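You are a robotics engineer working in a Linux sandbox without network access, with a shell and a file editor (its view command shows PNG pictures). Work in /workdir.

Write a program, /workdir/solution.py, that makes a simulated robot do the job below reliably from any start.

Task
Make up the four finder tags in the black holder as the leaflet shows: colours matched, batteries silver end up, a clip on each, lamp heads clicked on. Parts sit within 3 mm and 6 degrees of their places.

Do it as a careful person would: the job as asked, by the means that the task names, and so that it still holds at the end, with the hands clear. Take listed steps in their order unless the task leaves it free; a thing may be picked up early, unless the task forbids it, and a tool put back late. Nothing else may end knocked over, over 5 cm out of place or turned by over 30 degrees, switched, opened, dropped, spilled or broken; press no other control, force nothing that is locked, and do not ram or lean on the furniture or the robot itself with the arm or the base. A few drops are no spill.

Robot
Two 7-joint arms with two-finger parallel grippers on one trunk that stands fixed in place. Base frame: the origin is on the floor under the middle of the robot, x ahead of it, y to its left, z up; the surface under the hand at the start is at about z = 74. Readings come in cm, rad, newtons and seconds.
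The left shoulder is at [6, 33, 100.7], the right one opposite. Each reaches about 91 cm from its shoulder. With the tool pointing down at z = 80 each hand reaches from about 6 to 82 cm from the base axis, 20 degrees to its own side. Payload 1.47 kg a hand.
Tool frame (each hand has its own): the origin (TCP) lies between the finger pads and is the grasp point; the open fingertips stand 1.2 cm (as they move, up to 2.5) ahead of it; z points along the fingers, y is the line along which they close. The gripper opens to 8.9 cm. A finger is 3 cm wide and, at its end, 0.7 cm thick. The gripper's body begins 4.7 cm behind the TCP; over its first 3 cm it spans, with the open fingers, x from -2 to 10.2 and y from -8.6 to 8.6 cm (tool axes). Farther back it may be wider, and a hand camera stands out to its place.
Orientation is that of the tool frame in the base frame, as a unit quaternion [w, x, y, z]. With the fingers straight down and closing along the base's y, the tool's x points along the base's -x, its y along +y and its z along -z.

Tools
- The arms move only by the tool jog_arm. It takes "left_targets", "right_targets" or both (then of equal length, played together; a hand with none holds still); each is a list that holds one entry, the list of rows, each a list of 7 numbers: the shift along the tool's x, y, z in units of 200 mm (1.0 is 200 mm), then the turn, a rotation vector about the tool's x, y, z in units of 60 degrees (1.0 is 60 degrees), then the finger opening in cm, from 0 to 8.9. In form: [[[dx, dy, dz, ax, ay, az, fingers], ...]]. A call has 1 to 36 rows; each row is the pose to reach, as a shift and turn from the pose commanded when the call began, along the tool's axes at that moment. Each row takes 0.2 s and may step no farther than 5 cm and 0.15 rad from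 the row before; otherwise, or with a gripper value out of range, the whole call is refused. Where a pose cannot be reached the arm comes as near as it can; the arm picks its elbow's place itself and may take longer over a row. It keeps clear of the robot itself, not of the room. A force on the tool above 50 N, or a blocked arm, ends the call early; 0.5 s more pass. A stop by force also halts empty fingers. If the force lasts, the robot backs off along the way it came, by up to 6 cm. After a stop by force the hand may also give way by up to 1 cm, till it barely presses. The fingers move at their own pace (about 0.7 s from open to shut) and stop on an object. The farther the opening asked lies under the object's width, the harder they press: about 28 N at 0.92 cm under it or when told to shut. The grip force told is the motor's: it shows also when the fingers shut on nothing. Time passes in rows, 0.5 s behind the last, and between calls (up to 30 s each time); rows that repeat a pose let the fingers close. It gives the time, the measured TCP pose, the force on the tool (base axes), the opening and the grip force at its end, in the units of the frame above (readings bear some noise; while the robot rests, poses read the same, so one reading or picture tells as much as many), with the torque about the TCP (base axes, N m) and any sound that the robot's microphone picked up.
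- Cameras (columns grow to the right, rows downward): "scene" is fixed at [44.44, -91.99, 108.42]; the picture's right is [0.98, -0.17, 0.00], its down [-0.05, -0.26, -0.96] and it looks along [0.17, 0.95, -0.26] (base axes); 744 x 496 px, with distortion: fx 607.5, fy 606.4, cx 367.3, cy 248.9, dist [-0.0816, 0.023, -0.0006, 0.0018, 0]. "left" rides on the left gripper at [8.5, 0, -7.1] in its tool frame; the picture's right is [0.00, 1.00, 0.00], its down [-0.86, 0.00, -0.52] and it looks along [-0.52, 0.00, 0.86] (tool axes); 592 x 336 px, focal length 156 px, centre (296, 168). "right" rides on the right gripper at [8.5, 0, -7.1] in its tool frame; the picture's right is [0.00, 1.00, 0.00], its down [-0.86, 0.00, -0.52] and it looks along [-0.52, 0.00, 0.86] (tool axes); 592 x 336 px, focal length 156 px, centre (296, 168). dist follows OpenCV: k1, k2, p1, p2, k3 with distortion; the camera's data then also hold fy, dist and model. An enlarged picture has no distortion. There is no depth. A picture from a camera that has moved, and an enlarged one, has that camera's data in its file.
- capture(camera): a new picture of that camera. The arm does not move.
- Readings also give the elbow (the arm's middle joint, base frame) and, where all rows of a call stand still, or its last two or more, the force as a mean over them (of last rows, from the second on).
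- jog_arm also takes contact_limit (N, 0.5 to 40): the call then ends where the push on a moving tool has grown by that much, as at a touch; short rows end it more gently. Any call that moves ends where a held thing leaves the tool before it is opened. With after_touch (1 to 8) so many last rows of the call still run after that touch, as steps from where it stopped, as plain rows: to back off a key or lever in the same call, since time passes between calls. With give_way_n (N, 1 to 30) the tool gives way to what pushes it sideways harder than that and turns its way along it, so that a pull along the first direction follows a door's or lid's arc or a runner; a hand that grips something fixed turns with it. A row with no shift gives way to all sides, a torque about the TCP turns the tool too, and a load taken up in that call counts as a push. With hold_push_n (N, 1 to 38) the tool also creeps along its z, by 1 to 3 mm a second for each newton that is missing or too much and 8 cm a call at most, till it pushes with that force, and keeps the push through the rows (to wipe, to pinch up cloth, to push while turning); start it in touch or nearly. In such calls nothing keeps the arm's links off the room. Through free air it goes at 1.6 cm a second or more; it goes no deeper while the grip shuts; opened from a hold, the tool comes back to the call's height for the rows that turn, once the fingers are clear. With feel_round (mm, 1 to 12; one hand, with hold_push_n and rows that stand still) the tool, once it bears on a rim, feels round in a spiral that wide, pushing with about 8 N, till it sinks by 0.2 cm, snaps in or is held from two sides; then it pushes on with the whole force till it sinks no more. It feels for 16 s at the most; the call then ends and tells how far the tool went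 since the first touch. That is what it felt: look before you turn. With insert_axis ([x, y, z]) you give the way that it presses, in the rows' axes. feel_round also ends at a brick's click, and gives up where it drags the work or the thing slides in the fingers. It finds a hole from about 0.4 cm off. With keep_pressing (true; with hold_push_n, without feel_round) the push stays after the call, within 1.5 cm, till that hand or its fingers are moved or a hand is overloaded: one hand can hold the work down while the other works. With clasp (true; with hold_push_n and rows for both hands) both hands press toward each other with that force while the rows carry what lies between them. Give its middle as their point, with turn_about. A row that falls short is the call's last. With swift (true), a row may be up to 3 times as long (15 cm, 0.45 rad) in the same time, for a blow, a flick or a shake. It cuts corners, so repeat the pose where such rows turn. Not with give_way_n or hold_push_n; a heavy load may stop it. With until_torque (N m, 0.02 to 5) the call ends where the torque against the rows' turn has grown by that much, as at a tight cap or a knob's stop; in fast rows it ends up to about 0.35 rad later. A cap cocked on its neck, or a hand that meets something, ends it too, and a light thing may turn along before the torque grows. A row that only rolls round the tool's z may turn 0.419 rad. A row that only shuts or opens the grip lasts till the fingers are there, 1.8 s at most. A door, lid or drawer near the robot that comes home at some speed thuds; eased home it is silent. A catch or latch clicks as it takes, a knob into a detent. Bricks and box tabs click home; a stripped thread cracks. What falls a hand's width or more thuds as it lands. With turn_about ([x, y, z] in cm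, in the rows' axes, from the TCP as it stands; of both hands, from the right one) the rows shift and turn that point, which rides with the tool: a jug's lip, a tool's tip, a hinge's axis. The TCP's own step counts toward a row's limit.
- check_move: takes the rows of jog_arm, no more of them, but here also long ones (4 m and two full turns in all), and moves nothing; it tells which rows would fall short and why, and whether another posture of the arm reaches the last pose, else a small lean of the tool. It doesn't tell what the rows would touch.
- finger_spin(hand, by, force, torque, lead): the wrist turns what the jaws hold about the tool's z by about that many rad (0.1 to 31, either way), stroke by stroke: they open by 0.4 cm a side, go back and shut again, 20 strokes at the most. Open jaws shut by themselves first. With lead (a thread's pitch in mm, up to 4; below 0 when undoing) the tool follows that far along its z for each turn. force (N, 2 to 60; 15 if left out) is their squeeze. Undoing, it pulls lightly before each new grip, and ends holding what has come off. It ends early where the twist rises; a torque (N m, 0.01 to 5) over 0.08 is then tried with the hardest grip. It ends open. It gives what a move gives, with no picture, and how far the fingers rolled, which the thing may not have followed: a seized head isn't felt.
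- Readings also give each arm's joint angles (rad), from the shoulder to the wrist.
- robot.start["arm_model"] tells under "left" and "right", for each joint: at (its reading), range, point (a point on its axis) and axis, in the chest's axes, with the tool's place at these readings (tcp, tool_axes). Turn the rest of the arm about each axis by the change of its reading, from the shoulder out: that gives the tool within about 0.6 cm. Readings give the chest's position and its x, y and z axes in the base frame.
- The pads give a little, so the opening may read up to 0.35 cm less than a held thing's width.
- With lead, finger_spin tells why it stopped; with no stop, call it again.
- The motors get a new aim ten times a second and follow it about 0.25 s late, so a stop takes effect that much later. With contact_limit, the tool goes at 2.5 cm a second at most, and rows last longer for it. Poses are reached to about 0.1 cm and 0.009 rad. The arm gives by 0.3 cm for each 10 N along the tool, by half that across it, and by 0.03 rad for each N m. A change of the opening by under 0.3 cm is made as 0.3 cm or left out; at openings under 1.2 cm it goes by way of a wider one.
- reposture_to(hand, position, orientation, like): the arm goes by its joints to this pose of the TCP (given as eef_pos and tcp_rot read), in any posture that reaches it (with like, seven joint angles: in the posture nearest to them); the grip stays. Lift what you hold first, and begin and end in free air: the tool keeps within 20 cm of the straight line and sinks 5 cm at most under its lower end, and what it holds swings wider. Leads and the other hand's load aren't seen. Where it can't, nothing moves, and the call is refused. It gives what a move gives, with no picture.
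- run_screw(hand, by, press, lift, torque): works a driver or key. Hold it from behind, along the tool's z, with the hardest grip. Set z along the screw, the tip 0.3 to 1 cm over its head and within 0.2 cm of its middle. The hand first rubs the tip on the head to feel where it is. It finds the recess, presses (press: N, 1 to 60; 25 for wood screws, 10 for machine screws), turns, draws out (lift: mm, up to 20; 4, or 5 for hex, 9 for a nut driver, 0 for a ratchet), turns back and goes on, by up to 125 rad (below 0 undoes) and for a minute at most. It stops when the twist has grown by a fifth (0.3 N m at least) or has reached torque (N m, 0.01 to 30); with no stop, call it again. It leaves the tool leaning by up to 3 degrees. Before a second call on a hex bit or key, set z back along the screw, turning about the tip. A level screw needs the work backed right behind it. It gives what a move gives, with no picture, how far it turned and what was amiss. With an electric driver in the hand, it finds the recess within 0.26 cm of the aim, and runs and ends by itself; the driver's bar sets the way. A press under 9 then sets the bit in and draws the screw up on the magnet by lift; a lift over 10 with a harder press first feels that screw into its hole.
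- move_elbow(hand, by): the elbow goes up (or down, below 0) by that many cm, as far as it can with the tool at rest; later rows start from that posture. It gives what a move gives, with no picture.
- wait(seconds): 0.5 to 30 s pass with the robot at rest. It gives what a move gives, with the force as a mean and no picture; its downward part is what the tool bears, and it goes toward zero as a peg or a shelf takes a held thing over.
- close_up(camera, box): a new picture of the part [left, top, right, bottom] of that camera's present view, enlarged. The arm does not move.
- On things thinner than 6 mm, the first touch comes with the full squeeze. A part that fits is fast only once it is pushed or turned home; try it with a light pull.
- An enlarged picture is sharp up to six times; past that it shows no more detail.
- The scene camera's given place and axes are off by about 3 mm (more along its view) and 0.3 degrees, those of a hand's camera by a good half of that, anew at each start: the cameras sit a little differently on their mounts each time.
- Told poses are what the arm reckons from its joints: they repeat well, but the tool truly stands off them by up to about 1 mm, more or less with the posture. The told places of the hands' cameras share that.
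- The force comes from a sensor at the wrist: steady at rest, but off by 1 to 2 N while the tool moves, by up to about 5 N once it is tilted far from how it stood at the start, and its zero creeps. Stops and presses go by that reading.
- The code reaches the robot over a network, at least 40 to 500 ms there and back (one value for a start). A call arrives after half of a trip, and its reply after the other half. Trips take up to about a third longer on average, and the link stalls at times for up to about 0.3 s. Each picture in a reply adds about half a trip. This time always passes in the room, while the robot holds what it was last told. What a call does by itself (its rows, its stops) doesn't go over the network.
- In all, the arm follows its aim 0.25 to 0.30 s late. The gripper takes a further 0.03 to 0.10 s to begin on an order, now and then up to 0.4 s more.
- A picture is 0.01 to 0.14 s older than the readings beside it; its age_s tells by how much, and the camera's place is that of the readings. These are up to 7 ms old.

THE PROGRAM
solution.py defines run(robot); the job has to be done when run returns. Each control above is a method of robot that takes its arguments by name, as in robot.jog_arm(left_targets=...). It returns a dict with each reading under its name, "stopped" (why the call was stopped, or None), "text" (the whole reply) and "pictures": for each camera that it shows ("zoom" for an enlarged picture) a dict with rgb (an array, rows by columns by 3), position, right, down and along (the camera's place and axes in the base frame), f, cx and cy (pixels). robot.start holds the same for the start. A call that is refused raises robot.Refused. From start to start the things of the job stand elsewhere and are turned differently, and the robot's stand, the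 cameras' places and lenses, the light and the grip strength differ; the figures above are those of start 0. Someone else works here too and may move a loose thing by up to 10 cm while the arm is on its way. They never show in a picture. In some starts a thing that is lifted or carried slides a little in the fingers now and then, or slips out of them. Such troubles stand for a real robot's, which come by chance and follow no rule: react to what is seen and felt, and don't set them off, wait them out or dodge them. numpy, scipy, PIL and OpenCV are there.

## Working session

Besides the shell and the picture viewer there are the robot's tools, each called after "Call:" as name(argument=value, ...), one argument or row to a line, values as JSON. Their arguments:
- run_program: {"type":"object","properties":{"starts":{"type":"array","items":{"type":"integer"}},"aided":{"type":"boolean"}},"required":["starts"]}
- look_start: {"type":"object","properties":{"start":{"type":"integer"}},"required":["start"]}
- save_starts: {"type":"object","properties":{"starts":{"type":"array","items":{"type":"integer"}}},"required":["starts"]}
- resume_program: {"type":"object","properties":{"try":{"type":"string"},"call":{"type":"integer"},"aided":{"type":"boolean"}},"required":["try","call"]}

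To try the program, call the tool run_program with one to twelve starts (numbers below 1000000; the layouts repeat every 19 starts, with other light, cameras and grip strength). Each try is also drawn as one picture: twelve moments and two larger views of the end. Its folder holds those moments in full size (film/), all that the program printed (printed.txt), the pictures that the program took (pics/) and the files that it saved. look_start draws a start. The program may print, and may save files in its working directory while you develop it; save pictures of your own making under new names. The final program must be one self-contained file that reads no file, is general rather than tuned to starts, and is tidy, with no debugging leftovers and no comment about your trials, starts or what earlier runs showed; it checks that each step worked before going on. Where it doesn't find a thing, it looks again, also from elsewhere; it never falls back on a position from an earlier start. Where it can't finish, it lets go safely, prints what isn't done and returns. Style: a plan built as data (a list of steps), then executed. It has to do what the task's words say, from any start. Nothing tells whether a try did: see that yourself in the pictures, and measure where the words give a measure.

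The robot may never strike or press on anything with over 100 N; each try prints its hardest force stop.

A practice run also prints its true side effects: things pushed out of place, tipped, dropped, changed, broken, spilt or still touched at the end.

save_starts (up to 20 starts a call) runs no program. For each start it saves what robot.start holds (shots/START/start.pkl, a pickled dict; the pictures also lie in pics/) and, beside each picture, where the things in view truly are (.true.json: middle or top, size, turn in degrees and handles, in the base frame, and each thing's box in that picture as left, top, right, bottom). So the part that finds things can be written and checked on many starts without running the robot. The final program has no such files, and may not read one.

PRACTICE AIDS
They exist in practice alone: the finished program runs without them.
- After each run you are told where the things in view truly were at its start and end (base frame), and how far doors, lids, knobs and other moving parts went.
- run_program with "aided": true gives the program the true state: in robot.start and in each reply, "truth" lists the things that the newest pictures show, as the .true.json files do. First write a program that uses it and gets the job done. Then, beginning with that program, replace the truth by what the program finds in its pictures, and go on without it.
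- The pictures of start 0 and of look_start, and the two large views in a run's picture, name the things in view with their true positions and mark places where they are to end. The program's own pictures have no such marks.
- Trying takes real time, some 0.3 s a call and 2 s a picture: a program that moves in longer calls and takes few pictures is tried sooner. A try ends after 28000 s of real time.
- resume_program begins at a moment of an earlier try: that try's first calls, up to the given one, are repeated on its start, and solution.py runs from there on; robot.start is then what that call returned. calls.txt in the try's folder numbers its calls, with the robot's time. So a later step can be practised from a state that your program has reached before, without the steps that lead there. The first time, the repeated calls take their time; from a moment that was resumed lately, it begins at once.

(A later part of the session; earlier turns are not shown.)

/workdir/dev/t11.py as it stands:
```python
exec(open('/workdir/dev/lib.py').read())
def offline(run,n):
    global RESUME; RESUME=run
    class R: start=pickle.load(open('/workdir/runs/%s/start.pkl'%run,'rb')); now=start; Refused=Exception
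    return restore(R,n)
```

```bash
cd /workdir && cat dev/t19.py; cat tmp/R1; grep -h 'MOVE.*clip.*aside' runs/0[23]*/log.txt | awk '{print $5,$6,int($7), $(NF-3), $NF}' | sort | uniq -c | sort -k1nr | head -30
```

```text
# planner sim with one part dropped at its first pick: python dev/t19.py KIND SEED REPS RUN...
exec(open('/workdir/dev/t11.py').read())
import io
DEV['echo']=False
kind={'b':BARRELS,'y':BATTERIES,'c':CLIPS,'h':HEADS}[sys.argv[1]]
def first_view(run):
    v=0
    for l in open('runs/%s/log.txt'%run):
        if l.startswith('   view'): v=int(l.split()[1])
        if l.startswith('MOVE'): return v+1
def drop(j,p,rng):
    home=p.middle; p.at=None
    rests={BARREL:[RESTS[BARREL][1]],BATTERY:[RESTS[BATTERY][1]],HEAD:[RESTS[HEAD][0]],CLIP:RESTS[CLIP]}[p.shape]
    busy=cv2.dilate(j.ground.raster(j.things()),disc(0.1,CELL))
    while True:
        s=home+rng.uniform()*(j.holder.middle-home)+rng.normal(0,6,3); s[2]=j.ground.level
        at=shifted(pose(rotation=turn(EZ*rng.uniform(0,2*np.pi)))@rests[rng.integers(len(rests))],s); P=apply(at,p.shape.points)
        if j.ground.bare[j.ground.cells(P)].all() and not busy[j.ground.cells(P)].any(): break
    p.at=at
def simulate(run,seed):
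    rng=np.random.default_rng([seed,int(run.split('start')[1])]); j=offline(run,first_view(run)); out=[]; st=dict(n=int(rng.integers(4)),move=None)
    j.load=None
    if any(p.at is None for p in j.parts): return None
    for p in j.parts: p.sure=True
    def desc(m): g=m.grip.part; return '%s %.1f a%d'%(m.arm.side[0],m.cost,np.degrees(np.arctan2(g[0,2],-g[2,2])))
    def pick(m): j.arm=m.arm; st['move']=m
    def insert(k,c):
        m=st['move']
        if k is kind:
            st['n']-=1
            if st['n']==-1: drop(j,m.part,rng); out.append('DROP %s %s z%s'%(c,np.round((m.part.middle-j.holder.middle)[:2]).tolist(),np.round(m.part.at[:2,2],1).tolist())); st['part']=m.part; raise Trouble('slip')
        b,p=j.seat(k,c); m.part.at=b.at@p; m.part.tag=c
        if m.part is st.get('part') or m.cost>6: out.append('fit %s %s'%(c,desc(m)))
    def put_aside(goals):
        m=st['move']; p=m.part; p.at=goals[best_setting(m.arm,m.grip.part,m.grip.width,goals,j.terrain(p))[1]].copy(); p.asides+=1
        p.at[2,3]-=p.points[:,2].min()-j.ground.level
        if p.shape is CLIP and p.at[2,2]>.99: r=RESTS[CLIP][0]; p.at=pose(np.r_[p.middle[:2],j.ground.level],turn(EZ*(np.arctan2(p.at[1,0],p.at[0,0])-np.arctan2(r[1,0],r[0,0]))))@r
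        out.append('aside %s %s ->%s %s'%(p.name,desc(m),np.round((p.middle-j.holder.middle)[:2]).astype(int).tolist(),np.round(p.at[:3,2],1).tolist()))
    def push(m): j.arm=m.arm; m.part.at=shifted(m.part.at,m.shift-.5*unit(m.shift)); m.part.asides+=1; out.append('push %s %.1f'%(m.part.name,m.cost))
    def verify(p,view=None): p.sure=True
    def inspect(p): p.sure=True
    j.pick,j.insert,j.put_aside,j.push,j.verify,j.inspect=pick,insert,put_aside,push,verify,inspect
    j.survey=lambda s=0:None; j.recover=lambda:None
    kinds=list(KINDS.values()); t0=time.time()
    for k in kinds[:kinds.index(kind)]:
        for c in COLOURS:
            p=next(p for p in j.parts if p.shape is k.shape and not p.tag and p.colour in (None,c)); b,pl=j.seat(k,c); p.at=b.at@pl; p.tag=c
    buf=io.StringIO()
    with contextlib.redirect_stdout(buf): execute(j,[s for s in PLAN if s.action is Job.fit and s.kind is kind])
    ok=all(j.fitted(kind,c) for c in COLOURS)
    bugs={l for l in buf.getvalue().split('\n') if l and not l.startswith(('slip','there is no way'))}
    print('ok  ' if ok else 'FAIL',run[4:],seed,'x%.0f'%j.holder.middle[0],' | '.join(out),'%.0fs'%(time.time()-t0),bugs or '',flush=True)
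    return j
if __name__=='__main__':
    for rep in range(int(sys.argv[3])):
        for run in sys.argv[4:]: simulate(run,int(sys.argv[2])+rep)
033_start136 033_start137 033_start138 033_start139 033_start140 033_start141 033_start142 033_start143 033_start144
      2 aside 3.832 0 180.000 0.000
      1 aside 10.064 0 30.000 0.000
      1 aside 10.182 0 30.000 0.000
      1 aside 10.842 0 45.000 0.000
      1 aside 10.849 0 45.000 0.000
      1 aside 11.408 0 45.000 0.000
      1 aside 11.452 0 45.000 0.000
      1 aside 11.659 0 45.000 0.000
      1 aside 11.844 0 -45.000 0.000
      1 aside 12.573 0 45.000 0.000
      1 aside 12.578 0 45.000 0.000
      1 aside 12.583 0 45.000 0.000
      1 aside 13.016 0 -45.000 0.000
      1 aside 2.972 0 42.000 0.000
      1 aside 3.206 0 42.000 0.000
      1 aside 3.211 0 42.000 0.000
      1 aside 3.227 0 42.000 0.000
      1 aside 3.241 0 42.000 0.000
      1 aside 3.243 0 42.000 0.000
      1 aside 3.253 0 42.000 0.000
      1 aside 3.304 0 42.000 0.000
      1 aside 3.331 0 42.000 0.000
      1 aside 3.367 0 87.000 -55.000
      1 aside 3.376 0 42.000 0.000
      1 aside 3.506 0 87.000 -55.000
      1 aside 3.800 0 180.000 0.000
      1 aside 3.801 0 180.000 0.000
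      1 aside 3.811 0 180.000 0.000
      1 aside 4.009 0 180.000 0.000
      1 aside 4.040 0 0.000 15.000
```

```bash
cd /workdir && cp tmp/solution_037.py solution.py && wc -l solution.py src/*.py && ls runs | tail -5 && diff -r src tmp/src_037 && echo same
```

```text
  2453 solution.py
    13 src/a_head.py
   215 src/b_geometry.py
   188 src/c_things.py
   473 src/d_vision.py
   192 src/e_arm.py
   351 src/f_planner.py
   346 src/g_bench.py
   353 src/h_hands.py
   356 src/i_job.py
  4940 total
038_start105
038_start106
038_start107
038_start108
038_start109
same
```

```bash
cd /workdir && cat src/a_head.py src/b_geometry.py src/c_things.py
```

```text
"""Make up the four finder tags in the black holder: barrel, battery, clip and lamp head.

Lengths are in cm, angles in rad, forces in N.  A pose is a 4 x 4 matrix.
"""
import contextlib
import functools
import itertools
from collections import namedtuple

import cv2
import numpy as np
from scipy.spatial.transform import Rotation


# ---------------------------------------------------------------- poses

EX, EY, EZ = np.eye(3)
DEG = np.pi / 180


def unit(v):
    v = np.asarray(v, float)
    return v / np.maximum(np.linalg.norm(v, axis=-1, keepdims=True), 1e-12)


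def turn(vector):
    """Rotation matrix of a rotation vector."""
    return cv2.Rodrigues(np.asarray(vector, float).reshape(3, 1))[0]


def turn_vector(matrix):
    return Rotation.from_matrix(matrix).as_rotvec()


def angle_between(a, b):
    return float(np.arccos(np.clip(unit(a) @ unit(b), -1, 1)))


def pose(position=(0, 0, 0), rotation=None):
    t = np.eye(4)
    t[:3, 3] = position
    if rotation is not None:
        t[:3, :3] = rotation
    return t


def inverse(t):
    return pose(-t[:3, :3].T @ t[:3, 3], t[:3, :3].T)


def apply(t, points):
    return np.asarray(points, float) @ t[:3, :3].T + t[:3, 3]


def shifted(t, shift):
    return pose(t[:3, 3] + shift, t[:3, :3])


def turned_about(t, point, vector):
    r = turn(vector)
    return pose(point + r @ (t[:3, 3] - point), r @ t[:3, :3])


def frame(z, x=EX):
    """Rotation whose z axis is z and whose x axis is as near to x as can be."""
    z = unit(z)
    y = np.cross(z, x)
    y = unit(y if np.linalg.norm(y) > 1e-6 else np.cross(z, np.roll(x, 1)))
    return np.column_stack([np.cross(y, z), y, z])


def heading(angle):
    return np.array([np.cos(angle), np.sin(angle), 0.0])


def gap(a, b):
    """Distance and angle between two poses."""
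    cosine = (np.trace(a[:3, :3].T @ b[:3, :3]) - 1) / 2
    return float(np.linalg.norm(a[:3, 3] - b[:3, 3])), float(np.arccos(np.clip(cosine, -1, 1)))


def between(a, b, share):
    step = turn_vector(a[:3, :3].T @ b[:3, :3])
    return pose(a[:3, 3] + share * (b[:3, 3] - a[:3, 3]), a[:3, :3] @ turn(share * step))


# ---------------------------------------------------------------- solids

def line_samples(a, b, spacing):
    count = max(2, int(np.linalg.norm(b - a) / spacing + 0.37))
    return a + np.outer((np.arange(count) + 0.5) / count, b - a), np.tile(unit(b - a), (count, 1))


def circle_samples(centre, radius, spacing):
    count = max(12, int(2 * np.pi * radius / spacing + 0.37))
    angles = (np.arange(count) + 0.5) * 2 * np.pi / count
    outward = np.column_stack([np.cos(angles), np.sin(angles), np.zeros(count)])
    return centre + radius * outward, np.cross(EZ, outward)


def joined(pieces):
    return tuple(np.concatenate(column) for column in zip(*pieces))


class Lathe:
    """A solid of revolution about z.  The profile runs anticlockwise in (radius, z).

    rims names the corners that show as circles, walls the stretches that show as outlines.
    """

    def __init__(self, profile, rims=(), walls=(), at=(0, 0, 0)):
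        self.at = np.array(at, float)
        self.a = np.array(profile, float)
        self.b = np.roll(self.a, -1, axis=0)
        self.rims, self.walls = rims, walls

    def edges(self, eye, spacing):
        pieces = [circle_samples(self.at + self.a[i, 1] * EZ, self.a[i, 0], spacing) for i in self.rims]
        eye = eye - self.at
        for i in self.walls:
            (r0, z0), (r1, z1) = self.a[i], self.b[i]
            cosine = (r0 + (r1 - r0) / (z1 - z0) * (eye[2] - z0)) / max(np.hypot(*eye[:2]), 1e-6)
            if abs(cosine) < 1:
                for side in (-1, 1):
                    out = heading(np.arctan2(eye[1], eye[0]) + side * np.arccos(cosine))
                    ends = [self.at + (r + 0.002) * out + z * EZ for r, z in (self.a[i], self.b[i])]
                    pieces.append(line_samples(*ends, spacing))
        return pieces

    def hit(self, eye, rays):
        """How far along each ray the solid is first met."""
        o = eye - self.at
        (r0, z0), (r1, z1) = self.a.T, self.b.T
        flat = np.abs(z1 - z0) < 1e-6
        dx, dy, dz = (rays[:, k:k + 1] for k in range(3))
        with np.errstate(all="ignore"):
            t = (z0[flat] - o[2]) / dz
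            r = np.hypot(o[0] + t * dx, o[1] + t * dy)
            found = [np.where(((r - r0[flat]) * (r - r1[flat]) < 0) & (t > 0), t, np.inf)]
            r0, z0, r1, z1 = r0[~flat], z0[~flat], r1[~flat], z1[~flat]
            slope = (r1 - r0) / (z1 - z0)
            at_eye = r0 + slope * (o[2] - z0)
            qa = dx ** 2 + dy ** 2 - (slope * dz) ** 2
            qb = o[0] * dx + o[1] * dy - at_eye * slope * dz
            root = np.sqrt(qb ** 2 - qa * (o[0] ** 2 + o[1] ** 2 - at_eye ** 2))
            for t in ((-qb - root) / qa, (-qb + root) / qa):
                z = o[2] + t * dz
                found.append(np.where(((z - z0) * (z - z1) < 0) & (t > 0), t, np.inf))
        return np.hstack(found).min(axis=1)

    def corners(self):
        return np.vstack([circle_samples(self.at + z * EZ, r, 0.5)[0] for r, z in self.a])

    def surface(self, spacing):
        rings = []
        for a, b in zip(self.a, self.b):
            if a[0] or b[0]:
                for share in np.linspace(0, 1, int(np.linalg.norm(b - a) / spacing) + 1, endpoint=False):
                    r, z = a + share * (b - a)
                    rings.append(circle_samples(self.at + z * EZ, r, spacing)[0])
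        return np.vstack(rings)


class Block:
    """A box between two corners.  It shows its edges unless plain."""

    def __init__(self, low, high, plain=False):
        self.low, self.high = np.minimum(low, high).astype(float), np.maximum(low, high).astype(float)
        self.plain = plain

    def corners(self):
        return np.array(list(itertools.product(*zip(self.low, self.high))))

    def edges(self, eye, spacing):
        c = self.corners()
        pairs = [(i, i | bit) for i in range(8) for bit in (1, 2, 4) if not i & bit]
        return [] if self.plain else [line_samples(c[i], c[j], spacing) for i, j in pairs]

    def hit(self, eye, rays):
        with np.errstate(all="ignore"):
            t0, t1 = (self.low - eye) / rays, (self.high - eye) / rays
        near, far = np.minimum(t0, t1).max(axis=1), np.maximum(t0, t1).min(axis=1)
        return np.where((near < far) & (near > 0), near, np.inf)

    def contains(self, points, depth):
        return np.all((points > self.low + depth) & (points < self.high - depth), axis=1)

    def surface(self, spacing):
        axes = [np.linspace(a, b, int((b - a) / spacing) + 2) for a, b in zip(self.low, self.high)]
        grid = np.stack(np.meshgrid(*axes), axis=-1).reshape(-1, 3)
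        return grid[np.any((grid == self.low) | (grid == self.high), axis=1)]


class Shape:
    """Solids, and marks on them: circles (centre, radius) and lines (from, to).

    probes are (paint, points) inside the shape, margins (paint, points) just outside it.
    """

    def __init__(self, solids, circles=(), lines=(), probes=(), margins=(), spacing=0.15):
        self.solids, self.probes, self.margins, self.spacing = solids, probes, margins, spacing
        self.marks = [circle_samples(np.array(c, float), r, spacing) for c, r in circles]
        self.marks += [line_samples(np.array(a, float), np.array(b, float), spacing) for a, b in lines]

    def points(self):
        return np.vstack([solid.surface(0.2) for solid in self.solids])

    def middle(self):
        return (self.points.min(axis=0) + self.points.max(axis=0)) / 2

    def radius(self):
        return np.linalg.norm(self.points - self.middle, axis=1).max()

    def hit(self, eye, rays):
        return np.min([solid.hit(eye, rays) for solid in self.solids], axis=0)

    def edges(self, eye):
        """Points and directions of the edges that the eye sees, in the shape's frame."""
        pieces = [piece for solid in self.solids for piece in solid.edges(eye, self.spacing)]
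        slack = np.concatenate([np.full(len(p), 0.04) for p, _ in pieces]
                               + [np.full(len(p), 0.4) for p, _ in self.marks])
        points, directions = joined(pieces + self.marks)
        distance = np.linalg.norm(points - eye, axis=1)
        seen = self.hit(eye, (points - eye) / distance[:, None]) > distance - slack
        return points[seen], directions[seen]


# ---------------------------------------------------------------- the things of the job

START_LEVEL = 74.0
COLOURS = ("red", "yellow", "green", "blue")
HOLE_PLACES = dict(zip(COLOURS, (9.3, 3.1, -3.1, -9.3)))
ROW_PLACES = (7.8, 2.6, -2.6, -7.8)
HOLDER_TOP, HOLE_FLOOR = 2.58, 0.6
RACK_TOP, RACK_FLOOR = 1.83, 0.5
PEG_FOOT = 0.55
BARREL_SHOULDER, BARREL_TOP, BARREL_FLOOR = 5.0, 6.4, 2.8
BATTERY_TOP = 4.4
RING_HEIGHT = 0.71
HEAD_TOP = 4.25


def rings(radius, heights, count):
    return np.array([radius * heading(2 * np.pi * (k + 0.5 * i) / count) + z * EZ
                     for i, z in enumerate(heights) for k in range(count)])


def lattice(xs, ys, zs):
    return np.array(list(itertools.product(xs, ys, zs)), float)


def outline(corners):
    return list(zip(corners, corners[1:] + corners[:1]))


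HOLDER = Shape(
    [Block((-3.39, -12.14, 0), (3.39, 12.14, HOLDER_TOP))]
    + [Block((-1.2, side * 12.14, 0), (1.2, side * 14.41, 0.25)) for side in (-1, 1)],
    circles=[((0, y, HOLDER_TOP), 1.29) for y in HOLE_PLACES.values()],
    lines=[line for y in HOLE_PLACES.values() for line in outline(
        [(x, y + dy, HOLDER_TOP + 0.02) for x, dy in ((-3.108, -1.4), (-2.005, -1.4), (-2.005, 1.4), (-3.108, 1.4))])],
    probes=[(colour, lattice([-2.55], y + np.linspace(-1, 1, 5), [HOLDER_TOP])) for colour, y in HOLE_PLACES.items()]
    + [("dark", lattice([-1, 2.8], np.linspace(-11.5, 11.5, 8), [HOLDER_TOP]))],
    spacing=0.3)

RACK = Shape(
    [Block((-1.774, -9.78, 0), (1.774, 9.78, RACK_TOP))],
    circles=[((0, y, RACK_TOP), 0.694) for y in ROW_PLACES],
    probes=[("wood", lattice([-1.3, 1.3], np.linspace(-9.4, 9.4, 12), [RACK_TOP])),
            ("dark", lattice([0], ROW_PLACES, [RACK_TOP, RACK_TOP + 0.5]))],
    margins=[("wood", lattice([-2.6, 2.6], np.linspace(-9, 9, 5), [RACK_TOP])),
             ("wood", lattice([-1, 0, 1], [-10.6, 10.6], [RACK_TOP]))],
    spacing=0.3)

PEG_BOARD = Shape(
    [Block((-2.18, -9.78, 0), (2.18, 9.78, PEG_FOOT))]
    + [Lathe([(0, PEG_FOOT), (1.025, PEG_FOOT), (1.025, 3.5), (0.82, 3.5), (0.82, 4.1), (0.65, 4.3), (0, 4.3)],
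             rims=(2, 5), walls=(1, 3), at=(0, y, 0)) for y in ROW_PLACES],
    probes=[("wood", lattice([-1.7, 1.7], np.linspace(-9.4, 9.4, 12), [PEG_FOOT])),
            ("wood", lattice([0], ROW_PLACES, [2.0, 3.0, 4.0]))],
    margins=[("wood", lattice([-3.0, 3.0], np.linspace(-9, 9, 5), [PEG_FOOT])),
             ("wood", lattice([-1, 0, 1], [-10.6, 10.6], [PEG_FOOT]))],
    spacing=0.3)

BARREL = Shape(
    [Lathe([(0, 0), (1.0, 0), (1.09, 0.1), (1.09, BARREL_SHOULDER), (0.89, BARREL_SHOULDER), (0.89, 6.3),
            (0.82, BARREL_TOP), (0.645, BARREL_TOP), (0.56, 6.2), (0.56, BARREL_FLOOR), (0, BARREL_FLOOR)],
           rims=(2, 3, 6, 7), walls=(2, 4))],
    probes=[("own", rings(0.75, np.linspace(0.3, 4.7, 7), 5)), ("own", rings(0.72, [5.4, 6.1], 5))],
    margins=[("own", rings(1.8, [0.3, 5.0], 8)), ("own", lattice([0], [0], [-0.9, 7.5]))])

BATTERY = Shape(
    [Lathe([(0, 0), (0.5, 0), (0.5, 2.92), (0.5, 4.25), (0.18, 4.25), (0.18, BATTERY_TOP), (0, BATTERY_TOP)],
           rims=(1, 2, 3), walls=(1, 2))],
    probes=[("dark", rings(0.25, np.linspace(0.3, 2.6, 6), 3)), ("silver", rings(0.25, [3.3, 3.75, 3.95, 4.15], 3))],
    margins=[("dark", rings(1.2, [0.5, 2.2], 6)), ("dark", lattice([0], [0], [-0.7, 5.0]))],
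    spacing=0.1)

RING_PROFILE = [(0.93, 0), (1.3, 0), (1.3, RING_HEIGHT), (0.93, RING_HEIGHT)]
TAIL = Block((1.33, -0.485, RING_HEIGHT - 3.09), (1.58, 0.485, RING_HEIGHT))
TAIL_ALONE = Shape([Lathe(RING_PROFILE), TAIL], spacing=0.12)
CLIP = Shape(
    [Lathe(RING_PROFILE, rims=(0, 1, 2, 3), walls=(1,)), TAIL],
    probes=[("grey", rings(1.11, [0.2, 0.55], 12)),
            ("grey", lattice([1.45], [-0.25, 0.25], np.linspace(-2.2, 0.4, 8)))],
    margins=[("grey", rings(2.1, [0.35], 10)), ("grey", lattice([1.45], [-1.2, 1.2], [-2.0, -1.2]))],
    spacing=0.12)

HEAD = Shape(
    [Lathe([(0, 1.0), (0.986, 1.0), (0.986, 0), (1.276, 0), (1.276, 1.8), (1.218, 1.8), (1.218, 3.39),
            (0.946, 4.0), (0.45, HEAD_TOP), (0, HEAD_TOP)], rims=(2, 3, 4, 7), walls=(3, 5, 6))],
    probes=[("dark", rings(0.95, [0.25, 0.85, 1.45], 6)), ("own", rings(0.85, [2.2, 2.9, 3.6], 6))],
    margins=[("own", rings(2.0, [2.9], 8)), ("own", lattice([0], [0], [5.0])), ("dark", rings(2.0, [0.8], 8))])

ROUND = (BARREL, BATTERY, HEAD)
PLAIN_RACK = Shape(RACK.solids)
TOPS = {HOLDER: HOLDER_TOP, RACK: RACK_TOP, PEG_BOARD: PEG_FOOT}
TAG_ROOM = Shape([Block((-1.6, -1.35, 0), (1.35, 1.35, HOLE_FLOOR + BARREL_FLOOR + BATTERY_TOP))])


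def resting(shape, down):
    """The pose of a shape that lies on a level top at z = 0 with this direction of its own down."""
    rotation = frame(-unit(down)).T
    lowest = (shape.points @ rotation.T)[:, 2].min()
    return pose(np.r_[-(rotation @ shape.middle)[:2], -lowest], rotation)


def headings(shape, rest, step):
    """A resting pose, turned to every heading that looks different."""
    if shape in ROUND and abs(rest[2, 2]) > 0.999:
        return [rest]
    return [pose(rotation=turn(EZ * angle)) @ rest for angle in np.arange(0, 2 * np.pi, step)]


RESTS = {
    BARREL: [resting(BARREL, down) for down in (-EZ, -EX, EZ)],
    BATTERY: [resting(BATTERY, down) for down in (-EZ, -EX, EZ)],
    HEAD: [resting(HEAD, down) for down in ((-1, 0, 0.03), -EZ)],
    CLIP: [resting(CLIP, down)
           for down in ((-0.674, 0, -0.738), -EZ, (0.574, 0.819, 0), (0.574, -0.819, 0), EX, EZ)]}


class Thing:
    """Something on the table; at is its pose, or None while its place is not known.

    tag is the colour of the tag that a part is fitted to; sure says that it was looked at closely there.
    misses are the tool poses from which it could not be taken.
    """

    def __init__(self, name, shape, colour=None, at=None):
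        self.name, self.shape, self.colour, self.at = name, shape, colour, at
        self.last_seen = self.seen_from = self.tag = None
        self.sure = self.doubted = self.clicked = False
        self.asides = self.mends = 0
        self.misses = []

    def paint(self, name):
        return self.colour if name == "own" else name

    @property
    def middle(self):
        return apply(self.at, self.shape.middle)

    @property
    def points(self):
        return apply(self.at, self.shape.points)


# ---------------------------------------------------------------- the hand

WIDEST = 8.9
PAD_HALF_WIDTH, PAD_LENGTH = 1.5, 3.8
MOUNT = pose((8.5, 0, -7.1), np.column_stack([(0, 1, 0), (-0.8563, 0, -0.5165), (-0.5165, 0, 0.8563)]))


def tip_reach(opening):
    """How far ahead of the TCP the fingertips stand: they swing forward as they close."""
    return np.sqrt(5.5 ** 2 - (3.5465 - (8.89 - opening) / 2) ** 2) - 3.004


@functools.lru_cache(maxsize=None)
def hand_shape(opening):
    tip, inner = tip_reach(opening), opening / 2
    knuckle = min(5.2 + 0.52 * opening, 8.6)
    finger = [(1.6, inner, inner + 0.72, 0, 4.2), (0.8, inner, inner + 1.4, 1.05, 4.2),
              (1.6, inner, inner + 1.9, 3.6, 6.0), (1.9, inner, inner + 3.6, 5.2, 7.5), (1.9, 0, knuckle, 6.4, 11.0)]
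    solids = [Block((-x, side * y0, tip - near), (x, side * y1, tip - far), plain=True)
              for x, y0, y1, near, far in finger for side in (-1, 1)]
    body = [((-2.3, -5.3, -4.4), (2.3, 5.3, -8)), ((-3.8, -5.3, -8), (3.8, 5.3, -15)),
            ((-5.4, -1.9, -7.8), (-3, 1.9, -12.2)), ((-4.2, -4.2, -15), (4.2, 4.2, -22)),
            ((-6, -12, -22), (12, 12, -29)), ((7.0, -1.5, -6.2), (10.6, 1.5, -9.8)),
            ((3.5, -1.0, -8.3), (8, 1.0, -12.5))]
    solids += [Block(low, high, plain=True) for low, high in body]
    return Shape(solids)


@functools.lru_cache(maxsize=None)
def hand_points(opening):
    """Points on the hand and wrist; they lie closest on the fingertips."""
    solids = hand_shape(opening).solids
    spacings = [0.3 if solid.high[2] > 0 else 0.8 if solid.high[2] > -15 else 1.8 for solid in solids]
    return np.vstack([solid.surface(spacing) for solid, spacing in zip(solids, spacings)]).astype(np.float32)


def finger_marks(opening):
    """The crisp edges of the fingertips, by which a hand's camera is calibrated."""
    tip, inner = tip_reach(opening), opening / 2
    lines = [((-1.1, inner, tip - 0.132), (1.1, inner, tip - 0.132)),
             ((-1.478, inner, tip - 0.5), (-1.478, inner, tip - 1.3)),
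             ((1.552, inner + 0.7, tip - 0.35), (1.552, inner + 0.7, tip - 1.0)),
             ((1.4, inner + 0.3, tip - 0.035), (1.4, inner + 0.6, tip - 0.035))]
    return Shape([Block((-2.3, -5.3, -4.4), (2.3, 5.3, -8), plain=True)], spacing=0.06,
                 lines=[np.multiply(line, (1, side, 1)) for line in lines for side in (-1, 1)])
```

```bash
cd /workdir && cat src/d_vision.py
```

```text
# ---------------------------------------------------------------- pictures

PAINTS = ("table", "grey", "dark", "wood") + COLOURS
HUES = {"wood": (0.14, -0.15), "red": (0.82, 0.05), "yellow": (0.11, -0.9), "green": (-0.62, -0.33),
        "blue": (-0.4, 0.6)}
LOOKALIKES = {"grey": {"dark": 0.5}, "dark": {"grey": 0.3}, "silver": {"grey": 1, "dark": 0.6, "table": -0.2}}
USUAL_TINT = np.array([0.03, -0.11])
Fit = namedtuple("Fit", "at support count")


def log_colours(rgb, blur):
    """Red over green, blue over green and brightness, all as logarithms."""
    logs = np.log(cv2.GaussianBlur(rgb.astype(np.float32), (0, 0), blur) + 8)
    return logs[..., 0] - logs[..., 1], logs[..., 2] - logs[..., 1], logs.mean(axis=2)


def paint_values(paint, other):
    """What each paint in a picture says for this one, allowing for shade, sheen and mirroring."""
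    values = {"table": -1, paint: 1, **LOOKALIKES.get(paint, {})}
    return np.array([values.get(name, other) for name in PAINTS], np.float32)


def disc(radius, cell):
    return cv2.getStructuringElement(cv2.MORPH_ELLIPSE, (2 * int(round(radius / cell)) + 1,) * 2)


def in_the_way(eye, middle, radius, things):
    """The things that may hide something from an eye."""
    distance = np.linalg.norm(middle - eye)
    line = (middle - eye) / distance
    offsets = [thing.middle - eye for thing in things]
    return [thing for thing, offset in zip(things, offsets)
            if np.linalg.norm(offset - np.clip(offset @ line, 0, distance) * line) < radius + thing.shape.radius]


def unhidden(eye, points, things):
    distance = np.linalg.norm(points - eye, axis=1)
    rays = (points - eye) / distance[:, None]
    seen = np.ones(len(points), bool)
    for thing in things:
        seen &= thing.shape.hit(apply(inverse(thing.at), eye), rays @ thing.at[:3, :3]) > distance - 0.15
    return seen


class View:
    """A picture from a hand's camera, with the poses of the camera and the tool."""

    def __init__(self, picture, mount, opening, tint):
        axes = np.column_stack([picture[name] for name in ("right", "down", "along")])
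        self.tool = pose(picture["position"], Rotation.from_matrix(axes).as_matrix()) @ inverse(MOUNT)
        self.camera = self.tool @ mount
        self.eye = self.camera[:3, 3]
        self.rgb, self.focal = picture["rgb"], picture["f"]
        self.centre = np.array([picture["cx"], picture["cy"]]) - 0.5
        self.size = np.array(self.rgb.shape[1::-1])
        self.opening, self.tint = opening, tint
        self.hand = Thing("hand", hand_shape(round(opening, 1)), at=self.tool)
        self.layers = {}

    def project(self, points):
        local = (np.asarray(points) - self.eye) @ self.camera[:3, :3]
        depth = np.maximum(local[..., 2:], 0.3)
        return local[..., :2] / depth * self.focal + self.centre, depth[..., 0]

    def shows(self, pixels, border=3):
        return np.all((pixels > border) & (pixels < self.size - 1 - border), axis=-1)

    def scale(self, point):
        """Pixels to the cm at a point."""
        return self.focal / float(self.project(point)[1])

    def cover(self, thing, grow=0):
        """The pixels that a thing covers."""
        mask = np.zeros(self.rgb.shape[:2], np.uint8)
        for solid in thing.shape.solids:
            pixels, depth = self.project(apply(thing.at, solid.corners()))
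            if depth.min() > 0.3:
                cv2.fillConvexPoly(mask, cv2.convexHull(np.round(pixels).astype(np.int32)), 1)
        return cv2.dilate(mask, np.ones((2 * grow + 1,) * 2, np.uint8)) > 0

    def blind(self):
        return self.cover(self.hand, grow=2)

    def tint_at(self, points):
        """The commonest bright colour at these points of the table."""
        pixels = self.project(points)[0]
        x, y = pixels[self.shows(pixels)].astype(int).T
        red, blue, level = (layer[y, x] for layer in log_colours(self.rgb, 2.0))
        colours = np.column_stack([red, blue])[level > np.log(80)]
        tint = np.median(colours, axis=0) if len(colours) else USUAL_TINT
        for radius in (0.1, 0.06, 0.04):
            near = colours[np.linalg.norm(colours - tint, axis=1) < radius]
            tint = np.median(near, axis=0) if len(near) else tint
        return tint

    def paints(self):
        """The paint of each pixel, as an index into PAINTS."""
        red, blue, level = log_colours(self.rgb, 0.6 + self.focal / 700)
        red, blue = red - self.tint[0], blue - self.tint[1]
        bare = level[(np.hypot(red, blue) < 0.04) & (level > np.log(70))]
        shade = level - (np.percentile(bare, 70) if len(bare) > 2000 else np.log(150))
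        paints = np.where(blue - 0.4 * red > 0.045, PAINTS.index("grey"), PAINTS.index("table"))
        paints[shade < np.where(paints == PAINTS.index("grey"), -0.55, -0.9)] = PAINTS.index("dark")
        best = np.zeros_like(red)
        for name, hue in HUES.items():
            strength = np.hypot(*hue)
            along = (red * hue[0] + blue * hue[1]) / strength
            match = along / (np.hypot(red, blue) + 1e-6)
            found = (along > 0.5 * strength) & (match > 0.85) & (match > best)
            if name == "wood":
                found &= shade > -1.1
            paints[found], best[found] = PAINTS.index(name), match[found]
        return paints.astype(np.uint8)

    def evidence(self, paint, known=()):
        """For each pixel: 1 where it has this paint, -1 on the bare table, near 0 on other things."""
        image = paint_values(paint, -0.25)[self.paints]
        for thing in known:
            own = [paint_values(thing.paint(name), 0).argmax() for name, _ in thing.shape.probes]
            if np.any(paint_values(paint, 0)[own] > 0):
                grow = int(0.1 * min(self.scale(thing.middle), 100)) + 1
                image[self.cover(thing, grow) & np.isin(self.paints, own)] = -0.1
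        image[self.blind] = 0
        return image

    def plan(self, image, corner, cell, counts):
        """An image laid onto a level grid that begins at a corner; rows run along y."""
        lens = np.array([[self.focal, 0, self.centre[0]], [0, self.focal, self.centre[1]], [0, 0, 1]])
        matrix = lens @ self.camera[:3, :3].T @ np.column_stack([cell * EX, cell * EY, corner - self.eye])
        return cv2.warpPerspective(image, matrix, tuple(map(int, counts[:2])),
                                   flags=cv2.INTER_LINEAR | cv2.WARP_INVERSE_MAP)

    def layer(self, level):
        """Brightness and colour, blurred for edges of a given coarseness, and the grain of their slopes."""
        if level not in self.layers:
            r, g, b = cv2.split(cv2.GaussianBlur(self.rgb.astype(np.float32), (0, 0), 0.7 * 2 ** level))
            layer = np.dstack([(r + g + b) / 3, 1.2 * (r - g), 1.2 * (b - (r + g) / 2)])
            step = 2 ** level
            grain = np.median(np.linalg.norm(layer[::4, step:] - layer[::4, :-step], axis=2))
            self.layers[level] = layer, grain
        return self.layers[level]

    def edges_near(self, pixels, normals, doubt):
        """Offsets along the normals at which edges lie, and how clear each one is (0 to 1)."""
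        level = int(np.clip(np.log2(doubt / 2.5), 0, 2))
        layer, grain = self.layer(level)
        step = 0.5 * 2 ** level
        count = int(2.5 * doubt / step) + 5
        offsets = np.arange(-count, count + 1) * step
        profile = 0
        for aside in (-3, 0, 3):
            spots = pixels[:, None] + offsets[:, None] * normals[:, None] \
                + aside * step * (normals[:, ::-1] * (1, -1))[:, None]
            profile = profile + cv2.remap(layer, spots.astype(np.float32), None, cv2.INTER_CUBIC,
                                          borderMode=cv2.BORDER_REPLICATE) / 3
        slope = np.linalg.norm(profile[:, 2:] - profile[:, :-2], axis=2)
        a, b, c = slope[:, :-2], slope[:, 1:-1], slope[:, 2:]
        clear = np.clip((b - 1.5 * grain) / (3 * grain + 4), 0, 1) * ((b > a) & (b >= c))
        return offsets[2:-2] + np.clip(0.5 * (a - c) / np.minimum(a - 2 * b + c, -1e-6), -1, 1) * step, clear


# ---------------------------------------------------------------- fitting a shape to edges

def edge_equations(view, shape, at, base, pivot, hiders, doubt):
    """How the shape's edges move in a picture with its pose, and where edges lie near them."""
    placed = base @ at
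    points, directions = shape.edges(apply(inverse(placed), view.eye))
    points, directions = apply(placed, points), directions @ placed[:3, :3].T
    pixels, depth = view.project(points)
    seen = view.shows(pixels) & unhidden(view.eye, points, hiders)
    if seen.sum() < 4:
        return None
    points, directions, pixels, depth = points[seen], directions[seen], pixels[seen], depth[seen]
    along = view.project(points + 0.01 * directions)[0] - pixels
    normals = unit(along[:, ::-1] * (1, -1))
    outward = np.sum(normals * (pixels - view.centre), axis=1) / view.focal
    slope = np.column_stack([normals, -outward]) * (view.focal / depth)[:, None]
    pull = slope @ view.camera[:3, :3].T @ base[:3, :3]
    jacobian = np.hstack([pull, np.cross(apply(inverse(base), points) - pivot, pull)])
    share = np.minimum(np.linalg.norm(along, axis=1) * 100 * shape.spacing / 4, 1)
    return (jacobian, slope[:, :2], share) + view.edges_near(pixels, normals, doubt)


def fit(shapes, views, start, spread, reach, others, held=False, pivot=None):
    """Move a shape (one for each view) from start till its edges lie on those in the pictures.

    The pose is in the tool's frame if held.  spread is how far it is expected to be off start,
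    along and about that frame's axes; reach is how far edges are looked for at first.
    The hand and the others may hide it; with others None nothing does.
    """
    bases = [view.tool if held else np.eye(4) for view in views]
    middle = apply(start, shapes[0].middle)
    pivot = middle if pivot is None else pivot
    hiders = [[] if others is None else
              in_the_way(view.eye, apply(base, middle), shapes[0].radius + reach, others) + [view.hand]
              for view, base in zip(views, bases)]
    scales = [view.scale(apply(base, middle)) for view, base in zip(views, bases)]
    slack = 0.04 if len(views) > 1 and not held else 1e-4
    prior = 1 / np.r_[spread, np.full(2 * len(views), slack)] ** 2
    state, at, support, count = np.zeros(len(prior)), start, 0.0, 0.0
    rounds = int(np.log(max(reach * max(scales) / 1.2, 1)) / np.log(1.6)) + 3
    for k in range(rounds):
        blocks = []
        for i, view in enumerate(views):
            doubt = max(reach * scales[i] / 1.6 ** k, 1.2)
            found = edge_equations(view, shapes[i], at, bases[i], pivot + state[:3], hiders[i], doubt)
            if found:
                jacobian = np.zeros((len(found[0]), len(state)))
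                jacobian[:, :6], jacobian[:, 6 + 2 * i:8 + 2 * i] = found[:2]
                blocks.append((jacobian, doubt) + found[2:])
        if not blocks:
            return Fit(start, 0.0, 0.0)
        linear = np.r_[state[:6], np.zeros(len(state) - 6)]
        for _ in range(4):
            normal, right, support, count = np.diag(prior), -prior * linear, 0.0, 0.0
            for jacobian, doubt, share, offsets, clear in blocks:
                misses = offsets - (jacobian @ (state - linear))[:, None]
                votes = clear * np.exp(-0.5 * (misses / doubt) ** 2)
                best = np.arange(len(votes)), votes.argmax(axis=1)
                weight = share * votes[best] / (1 + (misses[best] / (0.6 * doubt)) ** 2) / doubt ** 2
                normal = normal + jacobian.T @ (jacobian * weight[:, None])
                right = right + jacobian.T @ (weight * offsets[best])
                support, count = support + share @ votes[best], count + share.sum()
            state = linear + np.linalg.solve(normal, right)
        at = shifted(turned_about(start, pivot, state[3:6]), state[:3])
    return Fit(at, support / count, count)


# ---------------------------------------------------------------- searching for a thing

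ON_TABLE = (1, 1, 0.08, 0.02, 0.02, 0.5)
ANYHOW = (1, 1, 0.6, 0.4, 0.4, 0.5)
IN_FINGERS = (0.12, 0.05, 0.12, 0.03, 0.05, 0.04)
SLID = (0.4, 0.05, 0.4, 0.06, 0.2, 0.06)
CLEAR_FIT, FAIR_FIT = 0.75, 0.55
FEW_EDGES = 40


def paint_volume(views, paint, known, corner, cell, counts, ground):
    """The mean evidence for a paint over the views, on a grid (z, y, x); only the table's top counts."""
    total, weight = np.zeros((2, *counts[::-1]), np.float32)
    for view in views:
        image = np.dstack([view.evidence(paint, known), ~view.blind]).astype(np.float32)
        for k in range(counts[2]):
            evidence, seen = cv2.split(view.plan(image, corner + k * cell * EZ, cell, counts))
            total[k] += evidence
            weight[k] += seen
    if ground:
        grid = corner[:2] + cell * np.dstack(np.meshgrid(np.arange(counts[0]), np.arange(counts[1])))
        total[:, ~ground.top[ground.cells(grid)]] = -0.25
    return total / np.maximum(weight, min(len(views), 1.4))


def candidates(thing, views, rests, low, high, cell, known, peaks=1, ground=None):
    """Poses at which the thing's paints fit best: rests, shifted by anything from low to high."""
    shape = thing.shape
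    groups = [(thing.paint(name), points, False) for name, points in shape.probes] \
        + [(thing.paint(name), points, True) for name, points in shape.margins]
    cells = [np.round(np.array([apply(rest, points) for rest in rests]) / cell).astype(int) for _, points, _ in groups]
    first = np.min([c.min(axis=(0, 1)) for c in cells], axis=0)
    last = np.max([c.max(axis=(0, 1)) for c in cells], axis=0)
    span = np.round((high - low) / cell).astype(int) + 1
    volumes = {paint: paint_volume(views, paint, known, low + first * cell, cell, span + last - first, ground)
               for paint in {group[0] for group in groups}}
    inner, outer = (sum(len(points) for _, points, flag in groups if flag == margin) for margin in (False, True))
    windows = [np.lib.stride_tricks.sliding_window_view(
        np.maximum(volumes[paint], 0) * (-0.7 / outer) if margin else volumes[paint] / inner, span[::-1])
        for paint, _, margin in groups]
    found = []
    for i, rest in enumerate(rests):
        scores = sum(window[tuple((c[i] - first).T[::-1])].sum(axis=0) for window, c in zip(windows, cells))
        for _ in range(peaks):
            z, y, x = np.unravel_index(scores.argmax(), scores.shape)
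            if scores[z, y, x] < 0.05:
                break
            found.append((float(scores[z, y, x]), shifted(rest, low + cell * np.array([x, y, z]))))
            clear = int(2.5 / cell)
            scores[:, max(y - clear, 0):y + clear, max(x - clear, 0):x + clear] = -1
    return sorted(found, key=lambda item: -item[0])


def agreement(thing, at, views, known):
    """How well the paints in the pictures fit the thing at a pose (up to 1), and at how many points.

    Pale parts mirror the table, so its paint speaks for them where the table itself can't show.
    """
    inside, outside = [], [0.0]
    itself = Thing(thing.name, thing.shape, at=at)
    for view in views:
        far = itself.middle + 25 * unit(itself.middle - view.eye)
        hiders = in_the_way(view.eye, far, thing.shape.radius + 3, known) + [view.hand]
        for groups, values in ((thing.shape.probes, inside), (thing.shape.margins, outside)):
            for name, points in groups:
                points = apply(at, points)
                pixels = view.project(points)[0]
                seen = view.shows(pixels) & unhidden(view.eye, points, hiders)
                x, y = np.round(pixels[seen]).astype(int).T
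                paints, beyond = view.paints[y, x], points[seen] + 25 * unit(points[seen] - view.eye)
                said = paint_values(thing.paint(name), 0)[paints]
                if values is outside:
                    said = said[unhidden(view.eye, beyond, [itself] + hiders)] == 1
                elif name in ("grey", "silver"):
                    said[(paints == PAINTS.index("table")) & ~unhidden(view.eye, beyond, hiders)] = 0.7
                values += list(said)
    return (np.sum(inside) / (len(inside) + 4) - 0.7 * np.mean(outside)), len(inside)


def shape_gap(shape, a, b):
    """Distance and angle between two poses of a shape, given its symmetry."""
    turned = angle_between(a[:3, 2], b[:3, 2]) if shape in ROUND else gap(a, b)[1]
    return np.linalg.norm(apply(a, shape.middle) - apply(b, shape.middle)), turned


def same_pose(shape, a, b, distance, angle):
    return bool(np.all(np.less(shape_gap(shape, a, b), (distance, angle))))


def judge(thing, views, start, spread, reach, known):
    """Fit a thing from start; returns the quality of the fit (0 to 1) and the pose."""
    found = fit([thing.shape] * len(views), views, start, spread, reach, known)
    paints = agreement(thing, found.at, views, known)[0]
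    thing.last = (found.support, paints, found.count)  #dev
    return float(np.sqrt(found.support * found.count / (found.count + 3) * max(paints, 0))), found.at


def best_fit(thing, views, starts, spread, reach, known):
    """The quality and the pose of the best of the fits from several starts."""
    return max((judge(thing, views, start, spread, reach, known) for start in starts), key=lambda item: item[0])


def find_tail(clip, views, at, known):
    """A clip's ring fits however it is turned, so its tail is sought all round the ring.

    Returns the quality and the pose of the fit, and whether the tail is plain to see.
    """
    sides = [np.eye(4)] if clip.tag else [np.eye(4), pose(RING_HEIGHT * EZ, turn(EX * np.pi))]
    starts = [at @ side @ pose(rotation=turn(EZ * angle * DEG)) for side in sides for angle in range(0, 360, 12)]
    fits = [fit([TAIL_ALONE] * len(views), views, start, (0.03,) * 3 + (0.06,) * 3, 0.15, known,
                pivot=apply(at, RING_HEIGHT / 2 * EZ)) for start in starts]
    evidence = np.array([found.count * (found.support - 0.45) for found in fits])
    best = evidence.argmax() if evidence.max() > max(evidence[0], 0) + 6 else 0
    note("  tail", best, evidence[0], evidence.max())  #dev
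    quality, at = judge(clip, views, fits[best].at if best else at, (0.1,) * 3 + (0.03, 0.03, 0.2), 0.15, known)
    return quality, at, evidence[best] > 14


def fit_closely(thing, view, spread, known):
    """A fit to a hair.  Rims that lie close together mislead a single fit, so it starts from all round."""
    steps = np.arange(-2, 3) * 0.11
    fits = [fit([thing.shape], [view], shifted(thing.at, shift), spread, 0.07, known)
            for shift in lattice(steps, steps, [0]) if np.linalg.norm(shift) < 0.3]
    return max(fits, key=lambda found: found.support - 0.25 * shape_gap(thing.shape, found.at, thing.at)[0])


def slides(shape, view, held, count=36):
    """The poses that a held part may have slid to between the pads, as far as blurred edges tell."""
    pivot, steps = apply(held, RING_HEIGHT / 2 * EZ if shape is CLIP else shape.middle), np.arange(-11, 12) * 0.1
    layer, grain = view.layer(2)
    slopes = np.stack(np.gradient(layer, axis=(1, 0)), axis=2) * 4
    poses, scores = [], []
    for spin, swing in itertools.product(np.arange(-30, 31, 15) if shape is CLIP else [0], range(-28, 29, 4)):
        at = turned_about(held @ pose(rotation=turn(EZ * spin * DEG)), pivot, EY * swing * DEG)
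        placed = view.tool @ at
        points, directions = (column[::2] for column in shape.edges(apply(inverse(placed), view.eye)))
        points, directions = apply(placed, points), directions @ placed[:3, :3].T
        along = view.project(points + 0.01 * directions)[0] - view.project(points)[0]
        share = np.linalg.norm(along, axis=1) * unhidden(view.eye, points, [view.hand])
        shifts = lattice(steps, [0], steps)
        pixels = view.project(points + (shifts @ view.tool[:3, :3].T)[:, None])[0]
        x, y = np.moveaxis(np.clip(pixels + 0.5, 0, view.size - 1).astype(int), 2, 0)
        across = np.einsum("spkc,pk->spc", slopes[y, x], unit(along[:, ::-1] * (1, -1)))
        clear = np.clip(np.linalg.norm(across, axis=2) / (3 * grain + 6), 0, 1)
        unlikely = 0.04 * np.linalg.norm(shifts, axis=1) + 0.001 * abs(swing)
        scores += list(clear @ share / (share.sum() + 1e-6) - unlikely)
        poses += [(at, shift) for shift in shifts]
    found = []
    for k in np.argsort(scores)[::-1][:1000]:
        at = shifted(*poses[k])
        if len(found) < count and not any(same_pose(shape, at, other, 0.25, 7 * DEG) for other in found):
            found.append(at)
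    return found


def fit_held(shape, view, held, known, thorough):
    """Fit a part in the fingers; if thorough, also where it may have slid to."""
    def merit(found):
        return found.support - np.dot(shape_gap(shape, found.at, held), (0.05, 0.1))

    best = fit([shape], [view], held, IN_FINGERS, 0.2, known, held=True)
    if thorough or best.support < 0.5:
        slid = max((fit([shape], [view], start, SLID, 0.2, known, held=True) for start in slides(shape, view, held)),
                   key=merit)
        best = slid if merit(slid) > best.support + 0.04 else best
    return best


def buried(shape, at, known):
    """Whether a pose reaches deep into a board, other than down one of its holes."""
    if shape in ROUND and abs(at[2, 2]) > 0.9:
        return False
    return any(board.shape.solids[0].contains(apply(inverse(board.at) @ at, shape.points[::7]), 0.2).mean() > 0.15
               for board in known if board.shape in TOPS)


def search(thing, views, rests, low, high, cell, spread, known, tries=6):
    """The quality and the pose of a thing's best fit in a region."""
    best, tried = (0.0, None), []
    for score, at in candidates(thing, views, rests, np.array(low), np.array(high), cell, known):
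        if len(tried) == tries or score < 0.4 * best[0]:
            break
        if not (any(same_pose(thing.shape, at, other, 1.0, 1.0 / thing.shape.radius) for other in tried)
                or buried(thing.shape, at, known)):
            tried.append(at)
            result = judge(thing, views, at, spread, cell, known)
            if DEV.get("verbose"): note("     try", score, result[0], np.array(thing.last), result[1])  #dev
            if result[0] > best[0] and not buried(thing.shape, result[1], known):
                best = result
    return best


def all_rests(shape, table, step):
    return [shifted(at, table * EZ) for rest in RESTS[shape] for at in headings(shape, rest, step)]


def all_leanings(shape, table):
    """Poses in every orientation, with the lowest point on the table."""
    heights = np.linspace(-1, 1, 92)[1:-1]
    downs = [np.sqrt(1 - z * z) * heading(2.4 * k) + z * EZ for k, z in enumerate(heights)]
    if shape is not CLIP:
        downs = [(-np.sin(angle), 0, np.cos(angle)) for angle in np.arange(0, 181, 15) * DEG]
    return [shifted(at, table * EZ) for down in downs for at in headings(shape, resting(shape, down), 20 * DEG)]


def board_tops(known):
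    """Each board, the level of its top, and the known things as they count in a search on that level.

    The rack counts as unpainted, or else a dark part on it would be taken for one of its holes.
    """
    plain = [Thing(thing.name, PLAIN_RACK, at=thing.at) if thing.shape is RACK else thing for thing in known]
    return [(board, board.at[2, 3] + TOPS[board.shape], plain) for board in known if board.shape in TOPS]


def pin_down(thing, views, spot, table, known, radius=1.8):
    """The quality and pose of a part near a spot, however it lies on the table or on a board."""
    low, high = np.r_[spot[:2] - radius, 0], np.r_[spot[:2] + radius, 0]
    views = [view for view in views if view.shows(view.project(np.r_[spot[:2], table + 1.5])[0], -10)]
    if not views:
        return 0.0, None
    tops = [(level, plain) for board, level, plain in board_tops(known)
            if np.linalg.norm((board.points - spot)[:, :2], axis=1).min() < radius]
    best = 0.0, None
    for level, others in [(table, known)] + tops:
        found = search(thing, views, all_rests(thing.shape, level, 15 * DEG), low, high, 0.2, ON_TABLE, others, tries=4)
        best = max(best, found, key=lambda item: item[0])
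        if best[0] > CLEAR_FIT:
            return best
    quality, at = search(thing, views, all_leanings(thing.shape, table), low, high + 2.7 * EZ, 0.3, ANYHOW, known)
    return max(best, (quality - 0.03, at), key=lambda item: item[0])


def spots_of(thing, views, low, high, level, ground, known):
    """Places in a region where a part may lie on a level, the likeliest first."""
    spots = []
    for _, at in candidates(thing, views, all_rests(thing.shape, level, 30 * DEG),
                            np.r_[low[:2], 0], np.r_[high[:2], 0], 0.35, known, peaks=12, ground=ground):
        spot = apply(at, thing.shape.middle)
        if all(np.linalg.norm((spot - other)[:2]) > 2.2 for other in spots):
            spots.append(spot)
    return spots
```

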